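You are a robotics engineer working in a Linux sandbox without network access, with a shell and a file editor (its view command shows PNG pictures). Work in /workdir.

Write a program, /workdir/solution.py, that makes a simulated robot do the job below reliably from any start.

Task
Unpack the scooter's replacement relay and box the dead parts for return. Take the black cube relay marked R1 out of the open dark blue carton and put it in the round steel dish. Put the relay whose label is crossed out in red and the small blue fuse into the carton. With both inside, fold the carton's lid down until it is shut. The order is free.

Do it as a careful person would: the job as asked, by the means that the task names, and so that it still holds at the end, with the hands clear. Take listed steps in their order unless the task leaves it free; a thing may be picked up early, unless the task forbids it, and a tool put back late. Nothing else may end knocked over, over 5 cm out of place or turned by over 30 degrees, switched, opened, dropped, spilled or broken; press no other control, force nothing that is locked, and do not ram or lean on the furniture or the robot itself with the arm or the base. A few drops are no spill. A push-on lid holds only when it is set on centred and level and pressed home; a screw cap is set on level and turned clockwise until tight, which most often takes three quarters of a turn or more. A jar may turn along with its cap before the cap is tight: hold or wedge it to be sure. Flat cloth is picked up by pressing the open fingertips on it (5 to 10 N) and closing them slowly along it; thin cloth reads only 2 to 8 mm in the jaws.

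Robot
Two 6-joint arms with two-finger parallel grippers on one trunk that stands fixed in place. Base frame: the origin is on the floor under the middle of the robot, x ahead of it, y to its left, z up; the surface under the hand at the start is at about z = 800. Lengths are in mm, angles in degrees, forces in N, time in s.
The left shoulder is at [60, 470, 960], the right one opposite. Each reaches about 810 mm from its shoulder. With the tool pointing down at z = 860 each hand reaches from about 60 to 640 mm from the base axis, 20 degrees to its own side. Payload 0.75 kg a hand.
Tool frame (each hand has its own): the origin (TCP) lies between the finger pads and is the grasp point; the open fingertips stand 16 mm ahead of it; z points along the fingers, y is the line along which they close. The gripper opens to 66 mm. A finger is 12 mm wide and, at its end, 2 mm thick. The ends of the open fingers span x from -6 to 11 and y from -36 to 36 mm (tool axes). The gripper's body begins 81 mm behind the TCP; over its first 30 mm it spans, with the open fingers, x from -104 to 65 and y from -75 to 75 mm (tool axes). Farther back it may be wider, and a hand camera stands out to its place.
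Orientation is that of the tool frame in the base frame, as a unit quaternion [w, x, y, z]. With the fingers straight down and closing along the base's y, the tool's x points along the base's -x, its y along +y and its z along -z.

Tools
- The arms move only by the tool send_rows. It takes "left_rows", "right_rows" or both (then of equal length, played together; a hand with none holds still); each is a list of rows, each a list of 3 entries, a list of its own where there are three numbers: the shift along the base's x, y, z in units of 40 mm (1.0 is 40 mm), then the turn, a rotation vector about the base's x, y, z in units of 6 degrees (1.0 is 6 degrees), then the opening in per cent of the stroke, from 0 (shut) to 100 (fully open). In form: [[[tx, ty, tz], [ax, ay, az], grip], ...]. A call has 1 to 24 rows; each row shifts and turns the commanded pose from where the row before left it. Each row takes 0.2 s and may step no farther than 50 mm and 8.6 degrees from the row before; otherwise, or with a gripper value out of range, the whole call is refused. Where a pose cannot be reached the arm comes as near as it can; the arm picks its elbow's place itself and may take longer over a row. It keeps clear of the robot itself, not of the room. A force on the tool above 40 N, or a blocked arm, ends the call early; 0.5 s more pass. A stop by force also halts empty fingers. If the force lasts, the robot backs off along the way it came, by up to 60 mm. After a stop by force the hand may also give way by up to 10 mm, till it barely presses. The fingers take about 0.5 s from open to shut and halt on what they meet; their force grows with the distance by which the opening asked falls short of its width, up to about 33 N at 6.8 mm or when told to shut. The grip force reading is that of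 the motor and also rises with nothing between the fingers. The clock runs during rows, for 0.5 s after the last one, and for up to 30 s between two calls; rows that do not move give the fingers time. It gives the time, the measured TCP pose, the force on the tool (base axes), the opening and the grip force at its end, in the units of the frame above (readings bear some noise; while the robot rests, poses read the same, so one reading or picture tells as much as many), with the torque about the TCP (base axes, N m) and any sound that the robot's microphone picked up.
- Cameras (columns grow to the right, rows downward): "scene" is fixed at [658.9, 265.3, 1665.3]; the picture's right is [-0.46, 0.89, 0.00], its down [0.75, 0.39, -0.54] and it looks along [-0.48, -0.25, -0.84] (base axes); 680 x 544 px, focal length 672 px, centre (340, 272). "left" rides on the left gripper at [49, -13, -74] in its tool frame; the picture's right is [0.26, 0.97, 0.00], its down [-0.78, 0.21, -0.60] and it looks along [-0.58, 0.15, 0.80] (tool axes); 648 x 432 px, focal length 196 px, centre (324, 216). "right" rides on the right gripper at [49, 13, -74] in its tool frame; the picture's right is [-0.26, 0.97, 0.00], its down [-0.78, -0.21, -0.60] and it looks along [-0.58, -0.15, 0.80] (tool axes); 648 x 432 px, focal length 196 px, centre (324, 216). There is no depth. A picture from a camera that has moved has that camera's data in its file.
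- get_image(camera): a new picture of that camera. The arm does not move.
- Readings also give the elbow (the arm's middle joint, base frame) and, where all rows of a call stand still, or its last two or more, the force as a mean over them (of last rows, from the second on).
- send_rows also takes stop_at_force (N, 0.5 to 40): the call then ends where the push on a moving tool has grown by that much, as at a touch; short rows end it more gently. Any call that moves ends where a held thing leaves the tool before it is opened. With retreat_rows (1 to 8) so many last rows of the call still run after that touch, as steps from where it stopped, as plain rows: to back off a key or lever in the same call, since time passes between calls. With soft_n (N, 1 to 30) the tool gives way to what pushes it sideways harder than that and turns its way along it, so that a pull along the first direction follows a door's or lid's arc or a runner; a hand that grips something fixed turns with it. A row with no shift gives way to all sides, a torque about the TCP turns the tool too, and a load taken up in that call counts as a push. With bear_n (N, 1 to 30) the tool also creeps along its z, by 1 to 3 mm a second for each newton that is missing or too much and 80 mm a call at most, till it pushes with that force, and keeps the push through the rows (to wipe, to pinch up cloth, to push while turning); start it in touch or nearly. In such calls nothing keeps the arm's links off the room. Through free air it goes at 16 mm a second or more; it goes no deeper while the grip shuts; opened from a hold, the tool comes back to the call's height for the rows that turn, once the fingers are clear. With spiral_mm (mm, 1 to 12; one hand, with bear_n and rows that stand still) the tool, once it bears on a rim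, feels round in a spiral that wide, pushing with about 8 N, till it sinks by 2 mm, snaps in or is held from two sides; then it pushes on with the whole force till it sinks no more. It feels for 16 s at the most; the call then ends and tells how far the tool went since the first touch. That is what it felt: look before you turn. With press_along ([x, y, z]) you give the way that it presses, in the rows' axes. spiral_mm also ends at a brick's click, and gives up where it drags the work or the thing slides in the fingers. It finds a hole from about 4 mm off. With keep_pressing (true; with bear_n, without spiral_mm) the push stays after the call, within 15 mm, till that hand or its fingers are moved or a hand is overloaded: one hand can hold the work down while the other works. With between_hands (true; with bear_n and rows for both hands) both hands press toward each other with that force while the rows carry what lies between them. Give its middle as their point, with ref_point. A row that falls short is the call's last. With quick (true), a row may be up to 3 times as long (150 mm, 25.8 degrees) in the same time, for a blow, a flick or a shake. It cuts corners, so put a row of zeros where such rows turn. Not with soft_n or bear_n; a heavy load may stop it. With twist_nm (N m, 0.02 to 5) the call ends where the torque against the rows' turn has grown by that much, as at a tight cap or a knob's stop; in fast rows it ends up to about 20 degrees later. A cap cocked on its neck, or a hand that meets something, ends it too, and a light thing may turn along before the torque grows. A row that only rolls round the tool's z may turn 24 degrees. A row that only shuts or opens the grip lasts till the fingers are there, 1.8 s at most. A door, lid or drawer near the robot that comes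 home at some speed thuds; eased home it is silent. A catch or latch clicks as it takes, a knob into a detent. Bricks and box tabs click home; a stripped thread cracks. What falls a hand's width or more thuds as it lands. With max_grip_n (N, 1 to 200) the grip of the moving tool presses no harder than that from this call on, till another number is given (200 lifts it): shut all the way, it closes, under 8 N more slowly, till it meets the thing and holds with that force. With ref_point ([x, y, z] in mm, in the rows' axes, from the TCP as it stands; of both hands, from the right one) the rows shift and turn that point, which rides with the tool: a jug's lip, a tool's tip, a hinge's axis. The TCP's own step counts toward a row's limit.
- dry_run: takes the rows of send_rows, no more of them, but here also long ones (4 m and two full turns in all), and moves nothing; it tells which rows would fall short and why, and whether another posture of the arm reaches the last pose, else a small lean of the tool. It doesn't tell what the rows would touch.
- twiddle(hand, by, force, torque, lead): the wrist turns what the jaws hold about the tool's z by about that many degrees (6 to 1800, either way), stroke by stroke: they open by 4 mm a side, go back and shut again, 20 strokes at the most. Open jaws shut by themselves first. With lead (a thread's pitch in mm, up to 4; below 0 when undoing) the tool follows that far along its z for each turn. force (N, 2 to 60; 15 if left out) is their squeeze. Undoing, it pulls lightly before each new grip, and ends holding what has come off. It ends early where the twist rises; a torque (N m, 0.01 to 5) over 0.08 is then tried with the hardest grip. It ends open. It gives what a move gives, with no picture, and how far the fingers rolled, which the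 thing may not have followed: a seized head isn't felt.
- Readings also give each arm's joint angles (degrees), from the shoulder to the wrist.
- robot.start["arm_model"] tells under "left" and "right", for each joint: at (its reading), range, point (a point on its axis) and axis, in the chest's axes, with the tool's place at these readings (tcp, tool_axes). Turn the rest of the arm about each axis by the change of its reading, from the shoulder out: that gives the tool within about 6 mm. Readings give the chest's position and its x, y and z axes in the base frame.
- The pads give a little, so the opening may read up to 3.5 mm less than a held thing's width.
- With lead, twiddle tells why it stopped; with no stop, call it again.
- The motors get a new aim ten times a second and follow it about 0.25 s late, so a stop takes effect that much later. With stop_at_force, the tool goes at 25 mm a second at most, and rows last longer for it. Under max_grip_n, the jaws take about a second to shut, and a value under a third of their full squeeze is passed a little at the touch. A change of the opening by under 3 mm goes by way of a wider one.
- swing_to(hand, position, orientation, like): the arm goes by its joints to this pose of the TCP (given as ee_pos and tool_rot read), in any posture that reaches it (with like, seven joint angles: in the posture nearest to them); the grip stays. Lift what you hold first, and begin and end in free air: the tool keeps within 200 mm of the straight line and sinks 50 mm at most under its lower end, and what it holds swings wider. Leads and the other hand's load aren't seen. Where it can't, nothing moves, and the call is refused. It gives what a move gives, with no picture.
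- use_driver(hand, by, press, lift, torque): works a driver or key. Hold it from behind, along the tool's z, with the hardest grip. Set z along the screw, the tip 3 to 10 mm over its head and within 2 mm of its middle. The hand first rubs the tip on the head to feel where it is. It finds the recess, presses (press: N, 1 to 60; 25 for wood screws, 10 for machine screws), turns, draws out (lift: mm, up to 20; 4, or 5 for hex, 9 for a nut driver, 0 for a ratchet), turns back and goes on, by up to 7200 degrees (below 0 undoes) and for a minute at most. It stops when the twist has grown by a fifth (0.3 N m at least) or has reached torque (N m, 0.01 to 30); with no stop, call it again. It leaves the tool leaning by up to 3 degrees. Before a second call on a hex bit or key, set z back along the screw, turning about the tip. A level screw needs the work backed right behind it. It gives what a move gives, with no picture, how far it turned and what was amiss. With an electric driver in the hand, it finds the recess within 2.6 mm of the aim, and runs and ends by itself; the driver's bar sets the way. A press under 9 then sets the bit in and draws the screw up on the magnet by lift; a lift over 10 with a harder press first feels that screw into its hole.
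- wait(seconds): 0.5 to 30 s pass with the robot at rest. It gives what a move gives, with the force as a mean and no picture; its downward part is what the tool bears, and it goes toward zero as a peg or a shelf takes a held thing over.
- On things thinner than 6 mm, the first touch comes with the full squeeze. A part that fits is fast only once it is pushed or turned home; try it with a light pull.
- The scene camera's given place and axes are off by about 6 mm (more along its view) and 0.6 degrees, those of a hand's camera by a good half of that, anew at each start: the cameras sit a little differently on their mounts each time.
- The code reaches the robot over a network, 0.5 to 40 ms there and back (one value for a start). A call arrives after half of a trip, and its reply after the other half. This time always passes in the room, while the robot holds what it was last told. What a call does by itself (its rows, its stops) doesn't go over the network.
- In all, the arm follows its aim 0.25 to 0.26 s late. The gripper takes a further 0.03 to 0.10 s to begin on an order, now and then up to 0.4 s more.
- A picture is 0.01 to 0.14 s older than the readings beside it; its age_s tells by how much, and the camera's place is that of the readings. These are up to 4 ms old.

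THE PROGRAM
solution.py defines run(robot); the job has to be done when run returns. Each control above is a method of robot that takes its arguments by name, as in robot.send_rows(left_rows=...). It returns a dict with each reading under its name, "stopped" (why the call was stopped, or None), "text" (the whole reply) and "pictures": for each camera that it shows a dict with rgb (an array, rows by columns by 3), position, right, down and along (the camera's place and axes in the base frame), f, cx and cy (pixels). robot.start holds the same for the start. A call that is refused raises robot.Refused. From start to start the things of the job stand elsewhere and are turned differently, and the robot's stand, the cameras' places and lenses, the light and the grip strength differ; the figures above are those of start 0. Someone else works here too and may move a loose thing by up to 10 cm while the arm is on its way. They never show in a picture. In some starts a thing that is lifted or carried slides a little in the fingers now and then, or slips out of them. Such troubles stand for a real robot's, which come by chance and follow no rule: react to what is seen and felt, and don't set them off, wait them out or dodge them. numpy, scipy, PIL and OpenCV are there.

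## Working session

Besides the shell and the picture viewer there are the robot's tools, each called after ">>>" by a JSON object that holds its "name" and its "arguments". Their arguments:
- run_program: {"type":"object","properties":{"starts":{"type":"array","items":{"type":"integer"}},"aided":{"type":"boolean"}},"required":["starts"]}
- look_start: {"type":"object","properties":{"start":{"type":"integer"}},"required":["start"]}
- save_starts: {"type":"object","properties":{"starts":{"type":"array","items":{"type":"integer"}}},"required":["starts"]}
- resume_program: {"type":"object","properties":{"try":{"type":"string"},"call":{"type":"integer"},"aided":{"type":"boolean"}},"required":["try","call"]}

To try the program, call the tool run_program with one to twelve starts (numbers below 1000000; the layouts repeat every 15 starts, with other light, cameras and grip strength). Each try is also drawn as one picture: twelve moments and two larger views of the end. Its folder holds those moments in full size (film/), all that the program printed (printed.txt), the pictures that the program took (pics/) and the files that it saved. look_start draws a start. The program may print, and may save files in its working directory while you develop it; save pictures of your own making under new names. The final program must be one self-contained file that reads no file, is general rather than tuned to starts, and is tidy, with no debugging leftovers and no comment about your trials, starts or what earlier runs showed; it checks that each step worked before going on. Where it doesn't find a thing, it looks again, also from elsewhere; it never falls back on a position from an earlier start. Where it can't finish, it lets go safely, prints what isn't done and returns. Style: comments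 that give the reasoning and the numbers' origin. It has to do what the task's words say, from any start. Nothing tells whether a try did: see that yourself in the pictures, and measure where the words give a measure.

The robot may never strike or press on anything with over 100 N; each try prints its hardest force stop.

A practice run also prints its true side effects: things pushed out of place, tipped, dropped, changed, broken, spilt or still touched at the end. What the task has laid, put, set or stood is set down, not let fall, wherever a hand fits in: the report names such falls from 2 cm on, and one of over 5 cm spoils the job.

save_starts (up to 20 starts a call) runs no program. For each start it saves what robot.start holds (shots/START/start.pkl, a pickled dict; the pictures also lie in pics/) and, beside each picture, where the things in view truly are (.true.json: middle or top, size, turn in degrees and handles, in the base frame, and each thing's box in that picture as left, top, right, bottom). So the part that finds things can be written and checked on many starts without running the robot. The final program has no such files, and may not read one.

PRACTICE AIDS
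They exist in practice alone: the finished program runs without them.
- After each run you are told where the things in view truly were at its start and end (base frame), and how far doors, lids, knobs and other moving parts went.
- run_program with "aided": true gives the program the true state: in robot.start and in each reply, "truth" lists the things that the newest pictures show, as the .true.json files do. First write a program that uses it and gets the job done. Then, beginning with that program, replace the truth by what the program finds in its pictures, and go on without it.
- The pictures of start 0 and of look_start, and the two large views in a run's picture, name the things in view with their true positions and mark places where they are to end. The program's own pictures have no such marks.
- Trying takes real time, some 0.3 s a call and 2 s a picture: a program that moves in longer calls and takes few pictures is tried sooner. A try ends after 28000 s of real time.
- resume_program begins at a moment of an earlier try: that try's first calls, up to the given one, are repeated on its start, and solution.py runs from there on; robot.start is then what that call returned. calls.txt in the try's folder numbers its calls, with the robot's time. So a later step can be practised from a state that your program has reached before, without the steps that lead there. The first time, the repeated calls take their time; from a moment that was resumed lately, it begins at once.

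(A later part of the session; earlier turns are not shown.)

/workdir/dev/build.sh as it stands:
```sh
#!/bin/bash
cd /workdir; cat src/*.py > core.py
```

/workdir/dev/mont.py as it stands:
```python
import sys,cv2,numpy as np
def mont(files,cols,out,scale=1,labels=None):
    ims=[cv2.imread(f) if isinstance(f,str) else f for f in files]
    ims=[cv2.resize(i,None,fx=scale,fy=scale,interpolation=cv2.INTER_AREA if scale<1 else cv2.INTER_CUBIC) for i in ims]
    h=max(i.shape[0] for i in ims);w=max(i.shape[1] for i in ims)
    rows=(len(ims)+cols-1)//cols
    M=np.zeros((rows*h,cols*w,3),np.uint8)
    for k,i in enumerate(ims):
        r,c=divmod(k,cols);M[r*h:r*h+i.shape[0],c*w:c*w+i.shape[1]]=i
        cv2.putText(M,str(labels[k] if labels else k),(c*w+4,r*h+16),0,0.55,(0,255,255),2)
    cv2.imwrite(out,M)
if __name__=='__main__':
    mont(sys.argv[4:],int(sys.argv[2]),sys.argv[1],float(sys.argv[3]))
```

```bash
cd /workdir && cat src/c_arm.py src/d_plan.py
```

```text
# ---------------------------------------------------------------------------------- the arms

class Setback(Exception):
    """A step did not work; the job goes on by looking at how things stand."""


def attitude(heading, lean=0.0, side=0.0):
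    """The tool pointing down with its x toward `heading`; the fingers then lean toward that
    heading by `lean` and to the left of it by `side`."""
    return rot(heading * UP) @ rot([side, -lean, 0]) @ np.diag([1.0, -1.0, -1.0])


class Reading:
    """What a reply tells about one arm."""

    def __init__(self, reply, side, model):
        w, x, y, z = reply[side + "_tool_rot"]
        self.tcp = np.array(reply[side + "_ee_pos"], float)
        self.tool = Rotation.from_quat([x, y, z, w]).as_matrix()
        self.width = float(reply[side + "_gripper_width"])
        self.lift = float(reply[side + "_force"][2])
        # Each joint's axis, and how far a degree about it moves the tool (joint 2 is a dummy).
        turn, shift, axes, points = np.eye(3), np.array(reply["chest position"], float), [], []
        for j in (0, 1, 3, 4, 5, 6):
            axes.append(turn @ model["axis"][j])
            points.append(turn @ model["point"][j] + shift)
            step = rot(axes[-1] * (reply[side + "_joint angles"][j] - model["at"][j]))
            turn, shift = step @ turn, step @ (shift - points[-1]) + points[-1]
        self.joint_axes = np.array(axes)
        self.joint_levers = np.radians(np.cross(axes, self.tcp - np.array(points)))
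        self.shoulder = points[1]

    def corrected(self, error):
        """The tool's true place and attitude, given the joints' offsets."""
        return self.tcp + error[:6] @ self.joint_levers, rot(error[:6] @ self.joint_axes) @ self.tool


class Arm:
    """One arm, moved in calibrated coordinates.  Its joints stick, by up to 20 mm at the tool, so
    every move is made from the measured pose and repeated until it has arrived."""

    def __init__(self, robot, side):
        self.robot, self.side, self.sign = robot, side, 1 if side == "left" else -1
        self.model = robot.start["arm_model"][side]
        self.reading = Reading(robot.start, side, self.model)
        self.error, self.calibrated = np.zeros(12), False
        self.opening = self.reading.width
        self.held_width = None    # the jaws' width on the thing that they hold ...
        self.held_foot = None     # ... and where its foot is, in the tool frame
        self.held_name = self.held_lean = None

    @property
    def tcp(self):
        return self.reading.corrected(self.error)[0]

    @property
    def tool(self):
        return self.reading.corrected(self.error)[1]

    def is_at(self, tcp, tool, within):
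        return np.linalg.norm(tcp - self.tcp) < within and np.linalg.norm(rotvec(tool @ self.tool.T)) < 20

    def posture(self, tcp, tool):
        """For a pose, or many: the wrist's distance from the shoulder, its pitch and roll, and the
        arm's bearing.  The lengths are those of robot.start["arm_model"]."""
        upper, fore, hand = 306.0, 300.0, 200.0
        x, y, z = np.moveaxis(tool, -1, 0)
        way = tcp - hand * z - self.reading.shoulder
        reach, bearing = np.linalg.norm(way, axis=-1), np.arctan2(way[..., 1], way[..., 0])
        slope = np.arcsin(way[..., 2] / reach) - np.arccos(
            np.clip((reach ** 2 + fore ** 2 - upper ** 2) / (2 * fore * reach), -1, 1))
        forearm = np.stack([np.cos(slope) * np.cos(bearing), np.cos(slope) * np.sin(bearing), np.sin(slope)], -1)
        hinge = np.cross(forearm, z)
        return (reach, *np.degrees([np.arccos((forearm * z).sum(-1)),
                                    np.arctan2((hinge * x).sum(-1), (hinge * y).sum(-1)), bearing]))

    def tilt_and_heading(self, tcp, tool):
        """An attitude as a tilt from the vertical and a heading.  The heading is counted on through
        the wrist's range, so that blending two of them never crosses the roll's stop."""
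        axis = np.cross(-UP, tool[:, 2])
        tilt = unit(axis) * np.degrees(np.arctan2(np.linalg.norm(axis), -tool[2, 2]))
        x = rot(-tilt) @ tool[:, 0]
        _, _, roll, bearing = self.posture(tcp, tool)
        near = bearing - 180 - roll
        return np.r_[tilt, near + wrap(np.degrees(np.arctan2(x[1], x[0])) - near)]

    def path(self, start, end, step=30.0):
        """Poses from one pose to another, at most `step` and 8 degrees apart (a row may turn 8.6)."""
        a, b = self.tilt_and_heading(*start), self.tilt_and_heading(*end)
        turn = np.linalg.norm((b - a)[:3]) + abs(b - a)[3]
        n = int(np.ceil(max(np.linalg.norm(end[0] - start[0]) / step, turn / 8, 1)))
        return [(tcp, rot(angles[:3]) @ attitude(angles[3]))
                for tcp, angles in zip(np.linspace(start[0], end[0], n + 1), np.linspace(a, b, n + 1))]

    def send(self, steps):
        """Play steps of (shift, turn); a force stop or a lost part is a setback."""
        rows = [[list(map(float, shift / 40)), list(map(float, turn / 6)),
                 float(np.clip(100 * self.opening / STROKE, 0, 100))] for shift, turn in steps]
        for first in range(0, len(rows), 24):
            reply = self.robot.send_rows(**{self.side + "_rows": rows[first:first + 24]})
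            self.reading = Reading(reply, self.side, self.model)
            if self.held_width is not None and self.reading.width < 0.5 * self.held_width:
                self.held_width = None
                raise Setback("it slipped out of the fingers")
            if reply["stopped"]:
                raise Setback(f"the {self.side} arm {reply['stopped']}")

    def shift(self, way):
        self.send([(np.asarray(way, float), np.zeros(3))])

    def jaws(self, opening):
        self.opening = opening
        self.shift((0, 0, 0))

    def move(self, tcp, tool, within=6.0, step=30.0):
        """Go to a pose in a straight line; `within` None makes one attempt only."""
        for _ in range(6):
            poses = self.path((self.tcp, self.tool), (tcp, tool), step)
            self.send([(q - p, rotvec(b @ a.T)) for (p, a), (q, b) in zip(poses, poses[1:])])
            miss = np.linalg.norm(tcp - self.tcp)
            if within is None or miss < within:
                return
        if miss > within + 10:
            raise Setback(f"the {self.side} arm does not get there")

    def rise(self, z):
        """Straight up: the first 20 mm only reverse the joints' friction, so no other motion may
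        be mixed in till the hand has come up."""
        for _ in range(5):
            if self.tcp[2] > z - 5:
                return
            n = int((z - self.tcp[2]) / 20) + 1
            self.send([(UP * (z + 5 - self.tcp[2]) / n, np.zeros(3))] * n)

    def lower(self, tcp, tool, beyond=0.0, fine=True):
        """Go down to a pose, and on by `beyond`, in steps that shrink to 2.5 mm.  Stops at a touch,
        takes the push off again, and tells whether there was one.

        Friction alone reads 5 to 10 N, so a touch is this: the hand stays behind its steps, and
        the force has grown over what it was while the hand still slid."""
        sliding, behind = 12.0, 0.0
        for _ in range(60):
            height = self.tcp[2]
            if height < tcp[2] - beyond + (1.2 if fine else 3):
                break
            left = height - tcp[2]
            step = np.clip(0.35 * left, 2.5, 10) if fine else np.clip(left, 4, 12)
            # Sideways errors are taken out on the way, but not where that could drag the thing.
            steer = 0.6 if (left > 8 or not fine) and behind < 2 else 0.0
            self.send([(np.r_[steer * (tcp - self.tcp)[:2], -step],
                        steer * np.clip(rotvec(tool @ self.tool.T), -4, 4))])
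            sunk = height - self.tcp[2]
            behind = max(behind + step - sunk, 0.0)
            if behind > 3 and sunk < 0.7 * step and self.reading.lift > sliding + 3.5:
                self.shift(UP * (behind + 7))   # 7 mm more stay within the friction: it doesn't lift
                return True
            if sunk > 0.7 * step:
                sliding, behind = self.reading.lift, 0.0
        return False

    def picture(self):
        view = HandView(self.robot.get_image(camera=self.side)["pictures"][self.side], self.reading)
        view.correct(self.error)
        return view


# ---------------------------------------------------------------------------------- planning

# How a hand takes a thing or sets it down: the pose, and what speaks against it.
Plan = namedtuple("Plan", "cost tcp tool lean")


@functools.lru_cache(None)
def hand_points(opening):
    """Points on the hand's outside (tool frame), measured in pictures of it."""
    points = []
    for z in np.arange(TIP[2], -81, -6.0):   # the fingers grow wider and thicker up to z = -55
        back, front, thick = (np.interp(z, (-55, TIP[2]), ends) for ends in ((-27, -2), (31, 8), (32, 3)))
        points.append(grid(np.linspace(back, front, 4),
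                           np.outer((-1, 1), opening / 2 + np.linspace(0, thick, 3)).ravel(), [z]))
    for low, high in (((-32, -75, -111), (32, 75, -81)),     # the rail
                      ((-110, -28, -150), (-32, 28, -81)),   # the mount behind it
                      ((32, -25, -95), (65, 25, -72)),       # the camera
                      ((-40, -40, -235), (40, 40, -111))):   # the wrist
        box = Box.between(low, high)
        points.append(np.r_[box.edges(10)[0], grid(*zip(low, high))])
    return np.concatenate(points)


def clearance(tcps, tool, opening, obstacles, held_foot=None):
    """The least distance from the hand, and from what it holds, to the obstacles."""
    points = hand_points(round(opening)) @ tool.T
    if held_foot is not None:
        points = np.r_[points, tool @ held_foot + grid(span(12, 6), span(12, 6), (2, 20))]
    points = (points + np.reshape(tcps, (-1, 1, 3))).reshape(-1, 3)
    return min(box.distance(points).min() for box in obstacles)


def hover(tcp):
    return tcp * (1, 1, 0) + UP * TRAVEL_HEIGHT


def strain(arm, tcp, tool, limit):
    """What the arm has against these poses; infinite where it can't take them.  It is straight at
    606 mm and sticks ever harder on the way there, which counts from `limit` on.  The wrist's stops
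    are at 126 and 175 degrees, less what the calibration adds."""
    reach, pitch, roll, _ = arm.posture(tcp, tool)
    turn = np.abs(roll - arm.posture(arm.tcp, arm.tool)[2])
    return np.where((reach < 592) & (pitch < 118) & (np.abs(roll) < 166),
                    (np.maximum(reach - limit, 0) / 20) ** 2 + turn / 240, np.inf)


def best_plans(arm, plans, opening, obstacles, held_foot=None, spare=0.0):
    """Adds to each plan's cost the arm's strain and any lack of room on the way down.  Gives the
    best one and those within `spare` of it, in order."""
    costs, tcps, tools, _ = map(np.array, zip(*plans))
    costs = costs + strain(arm, tcps, tools, 530) + strain(arm, hover(tcps), tools, 560)
    good, least = [], 100.0
    for k in np.argsort(costs):
        if costs[k] > least + spare:
            break
        room = clearance(np.linspace(tcps[k], hover(tcps[k]), 4), tools[k], opening, obstacles, held_foot)
        if room > 2:
            good.append(plans[k]._replace(cost=costs[k] + (max(20 - room, 0) / 4) ** 2))
            least = min(least, good[-1].cost)
    return sorted((plan for plan in good if plan.cost <= least + spare), key=lambda plan: plan.cost)


def grasps(arm, thing, obstacles):
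    """The good ways to take a thing from above.  The hand leans only about the line along which it
    closes, so the pads stay flat on the thing."""
    if thing.name == FUSE:   # across its width, with the fingertips on the support
        turns, leans, easy, point, pad = (0, 180), span(20, 5), 8, thing.foot, TIP
    else:   # across two sides without pins, with the fingertips 20 mm down the body
        turns = (0, 180) if thing.posture == "lying" else (0, 90, 180, 270)
        leans, easy, point, pad = span(25, 5), 15, thing.foot + UP * (thing.height - 12), TIP - 8 * UP
    tools = [(attitude(thing.yaw + turn, lean), lean) for turn, lean in itertools.product(turns, leans)]
    return best_plans(arm, [Plan((lean / easy) ** 2, point - tool @ pad, tool, lean) for tool, lean in tools],
                      OPENING[thing.name], obstacles, spare=12)


def placing(arm, name, lean, held_foot, spots, obstacles):
    """The best way to set a held thing down on one of the spots, or None.  With the lean that it
    was taken with, it stands as it stood; the flat fuse may be 10 degrees off that."""
    plans = []
    for heading, extra in itertools.product(range(-180, 180, 15), (0, 10) if name == FUSE else (0,)):
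        tool = attitude(heading, lean + extra)
        plans += [Plan(extra / 10, spot - tool @ held_foot, tool, lean) for spot in spots]
    return next(iter(best_plans(arm, plans, OPENING[name], obstacles, held_foot)), None)


def transfer(arm, thing, spots, obstacles):
    """The grasp that is best together with the placing that it allows, or None."""
    ends, best = {}, None
    for grasp in grasps(arm, thing, obstacles):
        if best and grasp.cost >= best.cost:
            break
        if grasp.lean not in ends:
            ends[grasp.lean] = placing(arm, thing.name, grasp.lean, (thing.foot - grasp.tcp) @ grasp.tool,
                                       spots, obstacles)
        if ends[grasp.lean] and (not best or grasp.cost + ends[grasp.lean].cost < best.cost):
            best = grasp._replace(cost=grasp.cost + ends[grasp.lean].cost)
    return best


def route(arm, end, carton, obstacles):
    """Poses that lead to `end`: straight if there is room, else round the front of the lid."""
    start = (arm.tcp, arm.tool)
    held = arm.held_foot if arm.held_width is not None else None
    room = lambda pose: clearance(*pose, arm.reading.width, obstacles, held)
    enough = min(30, room(start) - 3, room(end) - 3)
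    stops = [np.r_[carton.at(x, y, 0)[:2], max(start[0][2], end[0][2])]
             for x, y in ((-50, arm.sign * 220), (-70, arm.sign * 60), (130, arm.sign * 260))]
    routes = [[end]] + [[(stop, tool), end] for stop in stops for tool in (end[1], start[1])]
    routes += [[(a, start[1]), (b, end[1]), end] for a, b in itertools.product(stops, repeat=2)]
    rooms = []
    for poses in routes:
        rooms.append(min(room(pose) for a, b in zip([start] + poses, poses) for pose in arm.path(a, b, 12)))
        if rooms[-1] >= enough:
            break
    if max(rooms) < min(enough, 5):
        raise Setback(f"there is no free way for the {arm.side} hand")
    return routes[int(np.argmax(rooms))]
```

```bash
cd /workdir && cat src/e_job.py; cat dev/harness.py; cat solution.py
```

```text
# ---------------------------------------------------------------------------------- the job

class Job:
    """The steps of the job, and where things were last seen."""

    def __init__(self, robot):
        self.robot = robot
        self.arms = [Arm(robot, side) for side in ("left", "right")]
        self.start_views = {arm: [HandView(robot.start["pictures"][arm.side], arm.reading)] for arm in self.arms}
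        self.scene_error = np.zeros(6)
        self.carton = self.dish = None
        self.things = {}
        self.done = set()

    # ------------------------------------------------------------------------------ looking

    def scene(self):
        view = View(self.robot.get_image(camera="scene")["pictures"]["scene"])
        view.correct(self.scene_error)
        return view

    def in_dish(self, point):
        return self.dish is not None and np.linalg.norm((point - self.dish)[:2]) < DISH_RADIUS - 12

    def floor_at(self, point):
        return TABLE + (CARTON_FLOOR if self.carton.holds(point) else DISH_FLOOR if self.in_dish(point) else 0)

    def is_home(self, thing):
        return self.in_dish(thing.foot) if thing.name == NEW_RELAY else self.carton.holds(thing.foot)

    def calibrate(self, arm):
        """Look at the carton from ever nearer, with the wrist at different turns."""
        views, scene = self.start_views.pop(arm, []) + [arm.picture()], self.scene()
        lid = self.carton.lid if self.carton else LID_OPEN
        known = self.scene_error if any(other.calibrated for other in self.arms) else None
        carton = self.carton if self.carton and carton_fits([scene], self.carton) else guess_carton([scene] + views, lid)
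        for poses in ([], [(-10, 200, 200, 0, 0), (-40, 70, 200, 45, 0), (-25, 25, 150, 0, 12)]):
            for x, y, z, heading, lean in poses:
                self.travel(arm, carton.at(x, arm.sign * y, z), attitude(carton.yaw + arm.sign * heading, lean))
                views.append(arm.picture())
            carton, scene_error, error = calibrate(scene, views, carton, known)
            if not carton_fits(views + [scene], carton, least=40 * len(views)):
                self.carton = self.carton or carton
                raise Setback("the pictures of the carton don't agree")
            self.carton, self.scene_error, arm.error = carton, scene_error, error
        arm.calibrated = True
        self.note(scene)
        self.note(views[-1])

    def track_carton(self, view):
        """The carton is loose, so its place is checked in every picture.  A hand's camera, being
        near, also refines it; a carton that is only hidden keeps its place."""
        near = isinstance(view, HandView)
        if not near and carton_fits([view], self.carton, least=0):
            return
        carton = fit_carton([view], self.carton)
        if carton_fits([view], carton, least=30):
            self.carton = carton
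        elif not carton_fits([view], self.carton, least=0):
            scene = self.scene() if near else view
            if carton_fits([scene], self.carton, least=30):
                return
            views = [view, scene] if near else [view]
            carton = fit_carton(views, guess_carton(views, self.carton.lid))
            if not carton_fits(views, carton):
                raise Setback("the carton is not where it was")
            self.carton = carton

    def note(self, view, area=AREA):
        """Note what the picture shows; gives the things that it showed."""
        dish = find_dish(view)
        if dish is not None:
            self.dish = dish
        seen = {}
        for name in (NEW_RELAY, DEAD_RELAY, FUSE):
            found = find_fuse(view, self.floor_at) if name == FUSE else find_relay(view, name, self.floor_at, area)
            if found:
                seen[name] = found[0]
        self.things.update(seen)
        return seen

    def look(self, arm):
        """Look round the hand, as far as a thing may have been moved or may have bounced."""
        view = arm.picture()
        self.track_carton(view)
        return self.note(view, [(max(low, c - 150), min(high, c + 150)) for (low, high), c in zip(AREA, arm.tcp)])

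    def survey(self):
        """Pictures of the whole bench, one after another, till the caller has found what it wants."""
        for arm in self.arms:
            if arm.held_width is None:
                self.park(arm)
        view = self.scene()
        self.track_carton(view)
        yield self.note(view)
        for arm in self.arms:
            if arm.held_width is None:
                self.activate(arm)
                for x, y, heading in ((-30, 25, 0), (-30, 210, 0), (110, 230, 45), (40, 330, 0)):
                    self.travel(arm, self.carton.at(x, arm.sign * y, 180), attitude(arm.sign * heading, 10))
                    yield self.look(arm)
                self.park(arm)

    def find(self, name):
        if name not in self.things and not any(name in seen for seen in self.survey()):
            raise Setback(f"the {name} is nowhere to be seen")
        return self.things[name]

    def find_dish(self):
        if self.dish is None and not any(self.dish is not None for _ in self.survey()):
            raise Setback("the dish is nowhere to be seen")
        return self.dish

    def see(self, arm, name):
        """The thing as the hand's camera shows it now."""
        del self.things[name]
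        if name not in self.look(arm):
            raise Setback(f"the {name} is not where it was")
        return self.things[name]

    # ------------------------------------------------------------------------------ moving

    def obstacles(self, but=None):
        boxes = self.carton.walls() + [thing.box() for thing in self.things.values() if thing.name != but]
        if self.dish is not None:   # the dish's wall as eight flat pieces
            for axes in (rot(turn * UP) for turn in range(0, 360, 45)):
                boxes.append(Box(self.dish + axes @ (DISH_RADIUS - 3, 0, DISH_HEIGHT / 2), axes,
                                 (3.0, 20.0, DISH_HEIGHT / 2)))
        return boxes

    def travel(self, arm, tcp, tool):
        arm.rise(TRAVEL_HEIGHT)
        for pose in route(arm, (tcp, tool), self.carton, self.carton.walls()) if self.carton else [(tcp, tool)]:
            arm.move(*pose, within=12)

    def park(self, arm):
        """To its own side, out of the other hand's way and the scene camera's, looking inward."""
        pose = np.array([220, arm.sign * 310, TABLE + 270]), attitude(arm.sign * 90)
        if not arm.is_at(*pose, within=25):
            self.travel(arm, *pose)

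    def activate(self, arm):
        """Make room for this arm, and calibrate it when it is first needed."""
        for other in self.arms:
            if other is not arm or not arm.calibrated:
                self.park(other)
        if not arm.calibrated:
            self.calibrate(arm)

    # ------------------------------------------------------------------------------ the parts

    def spots(self, name):
        """Where the thing may be set down: mid-dish, or in the carton clear of the lid."""
        if name == NEW_RELAY:
            return [self.find_dish() + UP * DISH_FLOOR]
        return [self.carton.at(x, y, CARTON_FLOOR) for x, y in grid((-30, -10, 10), span(36, 12))]

    def grasp(self, arm, thing):
        return transfer(arm, thing, self.spots(thing.name), self.obstacles(but=thing.name))

    def pick(self, arm, thing):
        """Look from above till the hand stands over the thing, and once more just over it."""
        name = thing.name
        arm.opening = OPENING[name]
        for looks in range(5):
            plan = self.grasp(arm, thing)
            if plan is None:
                raise Setback(f"the {arm.side} hand can't get at the {name}")
            if looks and arm.is_at(hover(plan.tcp), plan.tool, within=20):
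                break
            self.travel(arm, hover(plan.tcp), plan.tool)
            thing = self.see(arm, name)
        else:
            raise Setback(f"the {name} doesn't keep its place")
        arm.move(hover(plan.tcp), plan.tool, within=5)
        if arm.lower(plan.tcp + 32 * UP, plan.tool, fine=False):
            raise Setback(f"something is in the way over the {name}")
        seen = self.see(arm, name)
        turn = wrap(seen.yaw - thing.yaw, 180 if name == FUSE else 90)
        if np.linalg.norm(seen.foot - thing.foot) > 9 or abs(turn) > 15:
            raise Setback(f"the {name} has moved")
        tcp, tool = plan.tcp + seen.foot - thing.foot, rot(turn * UP) @ plan.tool
        arm.move(np.r_[tcp[:2], arm.tcp[2]], tool, within=2.5)
        # The fuse is 5 mm thick, less than the doubt about the height: the tips feel for the bench.
        touched = arm.lower(tcp, tool, beyond=12 if name == FUSE else 0)
        if touched and arm.tcp[2] > tcp[2] + 9:
            raise Setback(f"a finger came down on something beside the {name}")
        arm.held_foot, arm.held_lean = (seen.foot - arm.tcp) @ arm.tool * (1, 0, 1), plan.lean
        del self.things[name]
        arm.jaws(0)
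        arm.jaws(0)
        if abs(arm.reading.width - WIDTH[name]) > 4.5:
            width = arm.reading.width
            arm.jaws(OPENING[name])
            raise Setback(f"the jaws closed to {width:.0f} mm, which is not the {name}")
        arm.held_width, arm.held_name = arm.reading.width, name
        arm.rise(TRAVEL_HEIGHT)

    def put(self, arm, spots):
        """Carry the held thing over one of the spots, look, and set it down by touch."""
        name = arm.held_name
        self.track_carton(self.scene())
        for looks in range(5):
            plan = placing(arm, name, arm.held_lean, arm.held_foot, spots(name), self.obstacles(but=name))
            if plan is None:
                raise Setback(f"there is no room to set the {name} down")
            if looks and arm.is_at(hover(plan.tcp), plan.tool, within=20):
                break
            self.travel(arm, hover(plan.tcp), plan.tool)
            if name == NEW_RELAY:
                self.dish = None
            self.look(arm)
            self.things.pop(name, None)
        else:
            raise Setback(f"the place for the {name} doesn't keep still")
        arm.move(hover(plan.tcp), plan.tool, within=5)
        # The thing may have slid down in the fingers, so the small steps begin 6 mm early.
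        if not arm.lower(plan.tcp + 6 * UP, plan.tool, beyond=22) or arm.tcp[2] > plan.tcp[2] + 22:
            raise Setback(f"the {name} did not touch down where it should")
        arm.held_width = None
        arm.jaws(OPENING[name])
        arm.rise(TRAVEL_HEIGHT)
        self.look(arm)

    def stow(self, name):
        """Bring one part to its place, and see it there."""
        arm = next((arm for arm in self.arms if arm.held_width is not None), None)
        if arm is None:
            thing = self.find(name)
            plans = [(self.grasp(arm, thing), arm) for arm in self.arms]
            arm = min(plans, key=lambda entry: entry[0].cost if entry[0] else np.inf)[1]
            self.activate(arm)
            thing = self.find(name)
            if not self.is_home(thing):
                self.pick(arm, thing)
        if arm.held_width is not None:
            self.put(arm, self.spots)
        if not self.is_home(self.find(name)):
            raise Setback(f"the {name} is not in its place")

    # ------------------------------------------------------------------------------ the lid

    def lid_pose(self, arm, tool, angle, radius=125.0, y=55.0):
        """The pose that has the shut fingers' ends on the outside of a lid at this angle."""
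        a = np.radians(angle)
        tip = self.carton.at(CARTON_HALF[0] - radius * np.cos(a), arm.sign * y, LID_HEIGHT + 2 + radius * np.sin(a))
        return tip - tool @ TIP, tool

    def lid_entry(self, arm, tool):
        """Beside the lid and then behind it: from above, the arm would not reach."""
        return [self.lid_pose(arm, tool, self.carton.lid + 24, 138, y) for y in (170, 55)]

    def lid_cost(self, arm, lean, side):
        tool = attitude(self.carton.yaw, lean, -arm.sign * side)
        (beside, _), (behind, _) = self.lid_entry(arm, tool)
        room = clearance(np.linspace(beside, behind, 8), tool, 0, self.carton.walls())
        ends = np.array([behind, self.lid_pose(arm, tool, 0)[0]])
        return strain(arm, ends, tool, 530).sum() + (max(25 - room, 0) / 4) ** 2 + (lean / 10) ** 2 + (side / 25) ** 2

    def shut_lid(self):
        """Fold the lid down with the shut fingers, along its arc, so as not to shove the carton."""
        choices = list(itertools.product(self.arms, (0, 8, 16), (15, 25, 35, 45)))
        arm, lean, side = min(choices, key=lambda choice: self.lid_cost(*choice))
        self.activate(arm)
        arm.opening = 0
        for _ in range(3):
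            carton, tool = self.carton, attitude(self.carton.yaw, lean, -arm.sign * side)
            self.travel(arm, *self.lid_entry(arm, tool)[0])
            self.track_carton(self.scene())
            if np.linalg.norm(np.subtract(self.carton, carton)) < 15:
                break
        else:
            raise Setback("the carton doesn't keep its place")
        for pose in self.lid_entry(arm, tool):
            arm.move(*pose, step=20)
        for angle in np.arange(self.carton.lid, 10, -14):
            arm.move(*self.lid_pose(arm, tool, angle), within=None, step=8)
            self.carton = self.carton._replace(lid=angle)
        tcp = self.lid_pose(arm, tool, 0)[0]
        touched = arm.lower(tcp, tool, beyond=12)
        gap = arm.tcp[2] - tcp[2]
        self.carton = self.carton._replace(lid=0.0)
        arm.rise(TRAVEL_HEIGHT)
        arm.opening = STROKE
        self.park(arm)
        self.track_carton(arm.picture())
        if not touched or gap > 8 or self.carton.lid > 5:
            raise Setback("the lid is not shut")

    # ------------------------------------------------------------------------------ the whole

    def next_step(self):
        # The fuse goes in before the relay: the fingers have to reach the carton's floor with it,
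        # while the relay can be set down beside it from higher up.
        if self.carton is None:
            self.activate(self.arms[0])
        for name in (NEW_RELAY, FUSE, DEAD_RELAY):
            if name not in self.done:
                self.stow(name)
                self.done.add(name)
                print(f"The {name} is in its place.")
                return
        self.shut_lid()
        self.done.add("lid")
        print("The lid is shut.")

    def recover(self):
        for arm in self.arms:
            arm.rise(TRAVEL_HEIGHT)

    def work(self):
        setbacks = 0
        while len(self.done) < 4 and setbacks < 12:
            try:
                self.next_step()
            except Setback as why:
                setbacks += 1
                print(f"Setback: {why}.")
                self.recover()
        for arm in self.arms:
            self.park(arm)


def run(robot):
    Job(robot).work()
"""Dev wrapper: logs every call, saves every picture with the state, compares sightings with the truth."""
import sys,pickle,time,traceback,numpy as np
sys.path.insert(0,'/workdir')
import core
np.set_printoptions(precision=1,suppress=True,linewidth=220)
class Tee:
    def __init__(s,*f):s.f=f
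    def write(s,x):[f.write(x) for f in s.f]
    def flush(s):[f.flush() for f in s.f]
class Proxy:
    def __init__(s,r,log):
        s.r=r;s.start=r.start;s.Refused=r.Refused;s.log=log;s.n=0;s.last=r.start;s.truth=None;s.job=None;s.k=0
    def where(s): return '/'.join(f.name for f in traceback.extract_stack() if f.filename.endswith('core.py') and f.name not in('work','next_step','send','run','<genexpr>'))
    def send_rows(s,**kw):
        rep=s.r.send_rows(**kw);s.last=rep;s.n+=1
        side='left' if 'left_rows' in kw else 'right';rows=kw[side+'_rows'];a=s.job.arms[side=='right']
        p,R=core.Reading(rep,side,a.model).corrected(a.error)
        ex=[l for l in rep['text'].split('\n') if not l.startswith(('left_','right_','t:','chest','left joints','right joints'))]
        print(f"{s.n} t{rep['t']:.0f} {side[0]} {s.where()} n{len(rows)} d{np.sum([r[0] for r in rows],0)*40} p{p} h{np.degrees(np.arctan2(R[1,0],R[0,0])):.0f} F{rep[side+'_force']} w{rep[side+'_gripper_width']} g{rep[side+'_grip_force']} r{a.posture(p,R)[0]:.0f}",ex or '',file=s.log)
        return rep
    def get_image(s,camera):
        rep=s.r.get_image(camera=camera);s.truth=rep.get('truth');s.n+=1;s.k+=1;j=s.job
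        pickle.dump(dict(s.last,pictures=rep['pictures'],truth=s.truth,arm_model=s.start['arm_model'],errors=[a.error for a in j.arms],scene_error=j.scene_error,carton=j.carton and tuple(j.carton),dish=j.dish,where=s.where()),open(f'snap_{s.n:03d}_{camera}.pkl','wb'))
        print(f"{s.n} PIC {camera} {s.where()}",file=s.log)
        if s.truth: print('      truth',' '.join(f"{t['name'][:7]}{np.array(t['centre'])}{t.get('yaw',t.get('now'))}/{t.get('tilt','')}" for t in s.truth if 'centre' in t and t['name'] in('relay','crossed-out relay','blown fuse','steel dish','controller carton','carton lid') and not(t['name']=='relay' and t['tilt']>170 and t['centre'][0]>500)),file=s.log)
        return rep
def run(robot,patch=None):
    log=open('log.txt','w',buffering=1);out=sys.stdout;sys.stdout=Tee(out,log)
    P=Proxy(robot,log);pickle.dump(dict(robot.start),open('start.pkl','wb'))
    class J(core.Job):
        def note(s,view,*a,**k):
            seen=super().note(view,*a,**k)
            print('      seen',' '.join(f"{n[:7]}{t.foot}{t.yaw:.0f} {t.posture} {t.score:.2f}" for n,t in seen.items()),'dish',s.dish,'carton',np.array(s.carton),core.carton_support(view,s.carton),file=log);return seen
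        def calibrate(s,arm):
            try: super().calibrate(arm)
            finally: print('      calib',arm.side,arm.error,s.scene_error,np.array(s.carton),file=log)
    if patch: J=patch(J)
    P.job=j=J(P);t=time.process_time()
    try: j.work()
    finally:
        print(f'calls {P.n} pics {P.k} cpu {time.process_time()-t:.0f}');sys.stdout=out
import sys; sys.path.insert(0,'/workdir/dev')
from harness import run
```

```bash
cd /workdir && cp solution.py dev/stub.py && bash dev/build.sh && cp core.py solution.py && ls; ls tries 2>/dev/null | tail -5
```

```text
__pycache__
core.py
dev
pics
runs
shots
solution.py
src
start0
```

>>> {"name": "run_program", "arguments": {"starts": [1003,1009,1012]}}

```text
start 1003: the program ran to its end; ended at 243 s after 227 calls; force stops 0; side effects: none; picture: runs/012_start1003/film.png
truly, at the start (base frame, mm): relay middle [390.0, 0.0, 824.0], turned -90.0 degrees; steel dish middle [364.0, 204.0, 812.0], turned 17.0 degrees; crossed-out relay middle [425.0, -198.0, 820.0], turned 110.0 degrees; controller carton top [390.0, 0.0, 804.0], turned -90.0 degrees; blown fuse middle [347.0, -180.0, 802.0], turned -90.0 degrees; controller carton middle [390.0, 0.0, 836.0], turned -90.0 degrees; carton lid middle [472.0, 0.0, 949.0], turned to 95.0 degrees (shut 0.0, open 170.0); relay middle [560.0, 0.0, 820.0], turned -40.0 degrees; blue ring lug middle [541.0, -126.0, 803.0], turned -85.0 degrees; relay middle [580.0, 130.0, 820.0], turned -76.0 degrees
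truly, at the end (base frame, mm): relay middle [363.0, 205.0, 824.0], turned -91.0 degrees; steel dish middle [364.0, 204.0, 812.0], turned 17.0 degrees; controller carton middle [385.0, 0.0, 836.0], turned -89.0 degrees; carton lid middle [385.0, 0.0, 874.0], turned to -0.0 degrees (shut 0.0, open 170.0); right bench drawer middle [405.0, -290.0, 684.0], slid to 0.0 (shut 0.0, open 320.0); socket wrench middle [565.0, -334.0, 806.0], turned -81.0 degrees; lead battery middle [590.0, 340.0, 851.0], turned 2.0 degrees; left bench drawer middle [405.0, 390.0, 684.0], slid to 0.0 (shut 0.0, open 320.0)
truly, parts that move: carton lid turns from 0 (shut) to 170 (open) degrees: 95 at the start, -0 to 95 on the way, -0 at the end; left bench drawer slides from 0 (shut) to 320 (open) mm: 0 at the start, 0 to 0 on the way, 0 at the end; right bench drawer slides from 0 (shut) to 320 (open) mm: 0 at the start, 0 to 0 on the way, 0 at the end; tester power switch turns from -16 (shut) to 16 (open) degrees: -16 at the start, -16 to -16 on the way, -16 at the end
The relay R1 is in its place.
The blue fuse is in its place.
The crossed-out relay is in its place.
The lid is shut.

start 1009: the program ran to its end; ended at 262 s after 250 calls; force stops 0; side effects: none; picture: runs/012_start1009/film.png
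truly, at the start (base frame, mm): relay middle [340.0, 0.0, 824.0], turned -90.0 degrees; steel dish middle [347.0, 261.0, 812.0], turned -44.0 degrees; crossed-out relay middle [441.0, -225.0, 820.0], turned -58.0 degrees; controller carton top [340.0, 0.0, 804.0], turned -90.0 degrees; blown fuse middle [297.0, -180.0, 802.0], turned -90.0 degrees; controller carton middle [340.0, 0.0, 836.0], turned -90.0 degrees; carton lid middle [422.0, 0.0, 949.0], turned to 95.0 degrees (shut 0.0, open 170.0); relay middle [510.0, 0.0, 820.0], turned -40.0 degrees; relay middle [530.0, 130.0, 820.0], turned -76.0 degrees; blue ring lug middle [491.0, -126.0, 803.0], turned -85.0 degrees; green ring lug middle [525.0, -114.0, 803.0], turned -89.0 degrees; yellow ring lug middle [559.0, -102.0, 803.0], turned -93.0 degrees
truly, at the end (base frame, mm): relay middle [348.0, 263.0, 824.0], turned -91.0 degrees; steel dish middle [347.0, 261.0, 812.0], turned -44.0 degrees; controller carton middle [338.0, 6.0, 836.0], turned -91.0 degrees; carton lid middle [338.0, 6.0, 874.0], turned to -0.0 degrees (shut 0.0, open 170.0); lead battery middle [540.0, 340.0, 851.0], turned 2.0 degrees; socket wrench middle [515.0, -334.0, 806.0], turned -82.0 degrees; right bench drawer middle [355.0, -290.0, 684.0], slid to 0.0 (shut 0.0, open 320.0); left bench drawer middle [355.0, 390.0, 684.0], slid to 0.0 (shut 0.0, open 320.0); red bench probe middle [528.0, 404.0, 805.0], turned -174.0 degrees; blue ring lug middle [491.0, -126.0, 803.0], turned -85.0 degrees; insulating tape middle [520.0, -490.0, 809.0], turned -90.0 degrees; relay middle [530.0, 130.0, 820.0], turned -76.0 degrees
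truly, parts that move: carton lid turns from 0 (shut) to 170 (open) degrees: 95 at the start, -0 to 95 on the way, -0 at the end; left bench drawer slides from 0 (shut) to 320 (open) mm: 0 at the start, 0 to 0 on the way, 0 at the end; right bench drawer slides from 0 (shut) to 320 (open) mm: 0 at the start, 0 to 0 on the way, 0 at the end; tester power switch turns from -16 (shut) to 16 (open) degrees: -16 at the start, -16 to -16 on the way, -16 at the end; relay test button slides from 0 (shut) to 4 (open) mm: -0 at the start, -0 to -0 on the way, -0 at the end
The relay R1 is in its place.
The blue fuse is in its place.
Setback: the crossed-out relay did not touch down where it should.
Setback: the crossed-out relay did not touch down where it should.
Setback: the crossed-out relay did not touch down where it should.
The crossed-out relay is in its place.
The lid is shut.

start 1012: the program ran to its end; ended at 212 s after 207 calls; force stops 0; side effects: crossed-out relay was let fall 2 cm into its place; picture: runs/012_start1012/film.png
truly, at the start (base frame, mm): relay middle [340.0, 50.0, 824.0], turned -90.0 degrees; steel dish middle [347.0, 288.0, 812.0], turned 73.0 degrees; crossed-out relay middle [417.0, -114.0, 820.0], turned 125.0 degrees; controller carton top [340.0, 50.0, 804.0], turned -90.0 degrees; blown fuse middle [297.0, -130.0, 802.0], turned -90.0 degrees; controller carton middle [340.0, 50.0, 836.0], turned -90.0 degrees; carton lid middle [422.0, 50.0, 949.0], turned to 95.0 degrees (shut 0.0, open 170.0); blue ring lug middle [491.0, -76.0, 803.0], turned -85.0 degrees; relay middle [510.0, 50.0, 820.0], turned -40.0 degrees; relay middle [530.0, 180.0, 820.0], turned -76.0 degrees; green ring lug middle [525.0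, -64.0, 803.0], turned -89.0 degrees; yellow ring lug middle [559.0, -52.0, 803.0], turned -93.0 degrees; socket wrench middle [515.0, -284.0, 806.0], turned -81.0 degrees
truly, at the end (base frame, mm): relay middle [347.0, 290.0, 824.0], turned -90.0 degrees; steel dish middle [347.0, 288.0, 812.0], turned 73.0 degrees; controller carton middle [336.0, 57.0, 836.0], turned -90.0 degrees; carton lid middle [336.0, 57.0, 874.0], turned to -0.0 degrees (shut 0.0, open 170.0); socket wrench middle [515.0, -284.0, 806.0], turned -81.0 degrees; lead battery middle [540.0, 390.0, 851.0], turned 2.0 degrees; right bench drawer middle [355.0, -240.0, 684.0], slid to 0.0 (shut 0.0, open 320.0); insulating tape middle [520.0, -440.0, 809.0], turned -90.0 degrees; relay middle [530.0, 180.0, 820.0], turned -76.0 degrees; left bench drawer middle [355.0, 440.0, 684.0], slid to 0.0 (shut 0.0, open 320.0); red bench probe middle [528.0, 454.0, 805.0], turned -174.0 degrees; blue ring lug middle [491.0, -76.0, 803.0], turned -85.0 degrees
truly, parts that move: carton lid turns from 0 (shut) to 170 (open) degrees: 95 at the start, -0 to 95.2 on the way, -0 at the end; left bench drawer slides from 0 (shut) to 320 (open) mm: 0 at the start, 0 to 0 on the way, 0 at the end; right bench drawer slides from 0 (shut) to 320 (open) mm: 0 at the start, 0 to 0 on the way, 0 at the end
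The relay R1 is in its place.
The blue fuse is in its place.
The crossed-out relay is in its place.
The lid is shut.
```

```bash
cd /workdir && cp dev/stub.py solution.py && ls runs/012_start1012 runs/012_start1012/pics | head -60; cat dev/lg.py; cat dev/snap.py
```

```text
runs/012_start1012:
calls.txt
film
film.png
pics
printed.txt
solution.py

runs/012_start1012/pics:
000_left.json
000_left.png
000_right.json
000_right.png
000_scene.json
000_scene.png
004_left.json
004_left.png
005_scene.json
005_scene.png
008_left.json
008_left.png
010_left.json
010_left.png
012_left.json
012_left.png
015_left.json
015_left.png
024_left.json
024_left.png
041_scene.json
041_scene.png
045_left.json
045_left.png
071_left.json
071_left.png
073_right.json
073_right.png
074_scene.json
074_scene.png
076_right.json
076_right.png
079_right.json
079_right.png
081_right.json
081_right.png
085_right.json
085_right.png
097_right.json
097_right.png
117_scene.json
117_scene.png
120_right.json
120_right.png
148_right.json
148_right.png
153_right.json
153_right.png
165_right.json
165_right.png
184_scene.json
import sys,re
# compact log: lg.py run [from [to]] [-l keeps lower steps]
a=[x for x in sys.argv[1:] if x[0]!='-'];lo=int(a[1]) if len(a)>1 else 0;hi=int(a[2]) if len(a)>2 else 9999
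prev={};n=0;L=open(f'/workdir/runs/{a[0]}/log.txt').read().split('\n')
for i,l in enumerate(L):
    m=re.match(r'(\d+) ',l)
    if m:n=int(m.group(1))
    if l.strip().startswith('truth'):
        it=re.findall(r'([a-z][a-z ]*)(\[[^\]]*\]\S*)',l[12:]);ch=[(k,v) for k,v in it if prev.get(k.strip())!=v];prev.update({k.strip():v for k,v in it})
        if not ch: continue
        l='   T '+' '.join(k+v for k,v in ch)
    if not lo<=n<=hi: continue
    if '-l' not in sys.argv and '/lower n1' in l and i+1<len(L) and '/lower n1' in L[i+1] and "['" not in l: continue
    if '-q' in sys.argv and m and "['" not in l and 'jaws' not in l and 'PIC' not in l: continue
    l=re.sub(r'stow/|activate/|/picture|/move|/shift','',l);l=re.sub(r'\s+',' ',l).replace('[ ','[').replace('. ',' ').replace('.]',']')
    print(l[:260])
import sys;sys.path.insert(0,'/workdir');sys.path.insert(0,'/workdir/dev')
from core import *
import pickle,glob
from mont import mont
np.set_printoptions(precision=1,suppress=True,linewidth=200)
def load(f):
    if not f.endswith('pkl'):
        r,n=f.split(':');f=glob.glob(f'/workdir/runs/{r}/snap_{int(n):03d}_*.pkl')[0]
    d=pickle.load(open(f,'rb'));cam=f[:-4].split('_')[-1];pic=d['pictures'][cam]
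    if cam=='scene': v=View(pic);v.correct(d['scene_error'])
    else: v=HandView(pic,Reading(d,cam,d['arm_model'][cam]));v.correct(d['errors'][cam=='right'])
    v.bgr=np.ascontiguousarray(pic['rgb'][...,::-1]);v.d=d;v.cam=cam;v.file=f
    v.carton=Carton(*d['carton']) if d['carton'] else None
    return v
def draw(v,c=None):
    im=v.bgr.copy();c=c or v.carton
    if c:
        _,px,n,m=carton_outline(v,c);i,o=px-m*n,px+m*n
        ag=(sample(v.wood,i)>.5)|(sample(v.card,o)>.8);su=(sample(v.maybe_card,i)>.5)&(sample(v.light,o)>-.8)&~ag
        for p,a,s in zip(px,ag,su): cv2.circle(im,tuple(int(round(x)) for x in p),2,(0,0,255) if a else (0,255,0) if s else (255,255,255),-1)
    return im
if __name__=='__main__':
    V=[load(a) for a in sys.argv[3:]]
    mont([draw(v) for v in V],int(sys.argv[1]),'/workdir/dev/m1.png',float(sys.argv[2]),sys.argv[3:])
```

>>> {"name": "run_program", "arguments": {"starts": [1009,1012], "aided": true}}

```text
start 1009: the program ran to its end; ended at 242 s after 227 calls; force stops 0; side effects: none; picture: runs/013_start1009/film.png
truly, at the start (base frame, mm): relay middle [340.0, 0.0, 824.0], turned -90.0 degrees; steel dish middle [347.0, 261.0, 812.0], turned -44.0 degrees; crossed-out relay middle [441.0, -225.0, 820.0], turned -58.0 degrees; controller carton top [340.0, 0.0, 804.0], turned -90.0 degrees; blown fuse middle [297.0, -180.0, 802.0], turned -90.0 degrees; controller carton middle [340.0, 0.0, 836.0], turned -90.0 degrees; carton lid middle [422.0, 0.0, 949.0], turned to 95.0 degrees (shut 0.0, open 170.0); relay middle [510.0, 0.0, 820.0], turned -40.0 degrees; relay middle [530.0, 130.0, 820.0], turned -76.0 degrees; blue ring lug middle [491.0, -126.0, 803.0], turned -85.0 degrees; green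 ring lug middle [525.0, -114.0, 803.0], turned -89.0 degrees; yellow ring lug middle [559.0, -102.0, 803.0], turned -93.0 degrees
truly, at the end (base frame, mm): relay middle [350.0, 263.0, 824.0], turned -90.0 degrees; steel dish middle [346.0, 262.0, 812.0], turned -44.0 degrees; controller carton top [337.0, -4.0, 804.0], turned -90.0 degrees; controller carton middle [337.0, -4.0, 836.0], turned -90.0 degrees; carton lid middle [337.0, -4.0, 874.0], turned to -0.0 degrees (shut 0.0, open 170.0); lead battery middle [540.0, 340.0, 851.0], turned 2.0 degrees; socket wrench middle [515.0, -334.0, 806.0], turned -82.0 degrees; right bench drawer middle [355.0, -290.0, 684.0], slid to 0.0 (shut 0.0, open 320.0); blue ring lug middle [491.0, -126.0, 803.0], turned -85.0 degrees; left bench drawer middle [355.0, 390.0, 684.0], slid to 0.0 (shut 0.0, open 320.0); relay middle [530.0, 130.0, 820.0], turned -76.0 degrees; insulating tape middle [520.0, -490.0, 809.0], turned -90.0 degrees
truly, parts that move: carton lid turns from 0 (shut) to 170 (open) degrees: 95 at the start, -0 to 95.2 on the way, -0 at the end; left bench drawer slides from 0 (shut) to 320 (open) mm: 0 at the start, 0 to 0 on the way, 0 at the end; right bench drawer slides from 0 (shut) to 320 (open) mm: 0 at the start, 0 to 0 on the way, 0 at the end; tester power switch turns from -16 (shut) to 16 (open) degrees: -16 at the start, -16 to -16 on the way, -16 at the end; relay test button slides from 0 (shut) to 4 (open) mm: -0 at the start, -0 to -0 on the way, -0 at the end
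The relay R1 is in its place.
The blue fuse is in its place.
Setback: something is in the way over the crossed-out relay.
The crossed-out relay is in its place.
The lid is shut.
calls 227 pics 30 cpu 46

start 1012: the program ran to its end; ended at 202 s after 203 calls; force stops 0; side effects: none; picture: runs/013_start1012/film.png
truly, at the start (base frame, mm): relay middle [340.0, 50.0, 824.0], turned -90.0 degrees; steel dish middle [347.0, 288.0, 812.0], turned 73.0 degrees; crossed-out relay middle [417.0, -114.0, 820.0], turned 125.0 degrees; controller carton top [340.0, 50.0, 804.0], turned -90.0 degrees; blown fuse middle [297.0, -130.0, 802.0], turned -90.0 degrees; controller carton middle [340.0, 50.0, 836.0], turned -90.0 degrees; carton lid middle [422.0, 50.0, 949.0], turned to 95.0 degrees (shut 0.0, open 170.0); blue ring lug middle [491.0, -76.0, 803.0], turned -85.0 degrees; relay middle [510.0, 50.0, 820.0], turned -40.0 degrees; relay middle [530.0, 180.0, 820.0], turned -76.0 degrees; green ring lug middle [525.0, -64.0, 803.0], turned -89.0 degrees; yellow ring lug middle [559.0, -52.0, 803.0], turned -93.0 degrees; socket wrench middle [515.0, -284.0, 806.0], turned -81.0 degrees
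truly, at the end (base frame, mm): relay middle [347.0, 290.0, 824.0], turned -90.0 degrees; steel dish middle [347.0, 288.0, 812.0], turned 73.0 degrees; controller carton middle [337.0, 56.0, 836.0], turned -90.0 degrees; carton lid middle [337.0, 56.0, 874.0], turned to -0.0 degrees (shut 0.0, open 170.0); socket wrench middle [515.0, -284.0, 806.0], turned -81.0 degrees; lead battery middle [540.0, 390.0, 851.0], turned 2.0 degrees; right bench drawer middle [355.0, -240.0, 684.0], slid to 0.0 (shut 0.0, open 320.0); insulating tape middle [520.0, -440.0, 809.0], turned -90.0 degrees; relay middle [530.0, 180.0, 820.0], turned -76.0 degrees; left bench drawer middle [355.0, 440.0, 684.0], slid to 0.0 (shut 0.0, open 320.0); red bench probe middle [528.0, 454.0, 805.0], turned -174.0 degrees; blue ring lug middle [491.0, -76.0, 803.0], turned -85.0 degrees
truly, parts that move: carton lid turns from 0 (shut) to 170 (open) degrees: 95 at the start, -0 to 95.1 on the way, -0 at the end; left bench drawer slides from 0 (shut) to 320 (open) mm: 0 at the start, 0 to 0 on the way, 0 at the end; right bench drawer slides from 0 (shut) to 320 (open) mm: 0 at the start, 0 to 0 on the way, 0 at the end
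The relay R1 is in its place.
The blue fuse is in its place.
The crossed-out relay is in its place.
The lid is shut.
calls 203 pics 27 cpu 25
```

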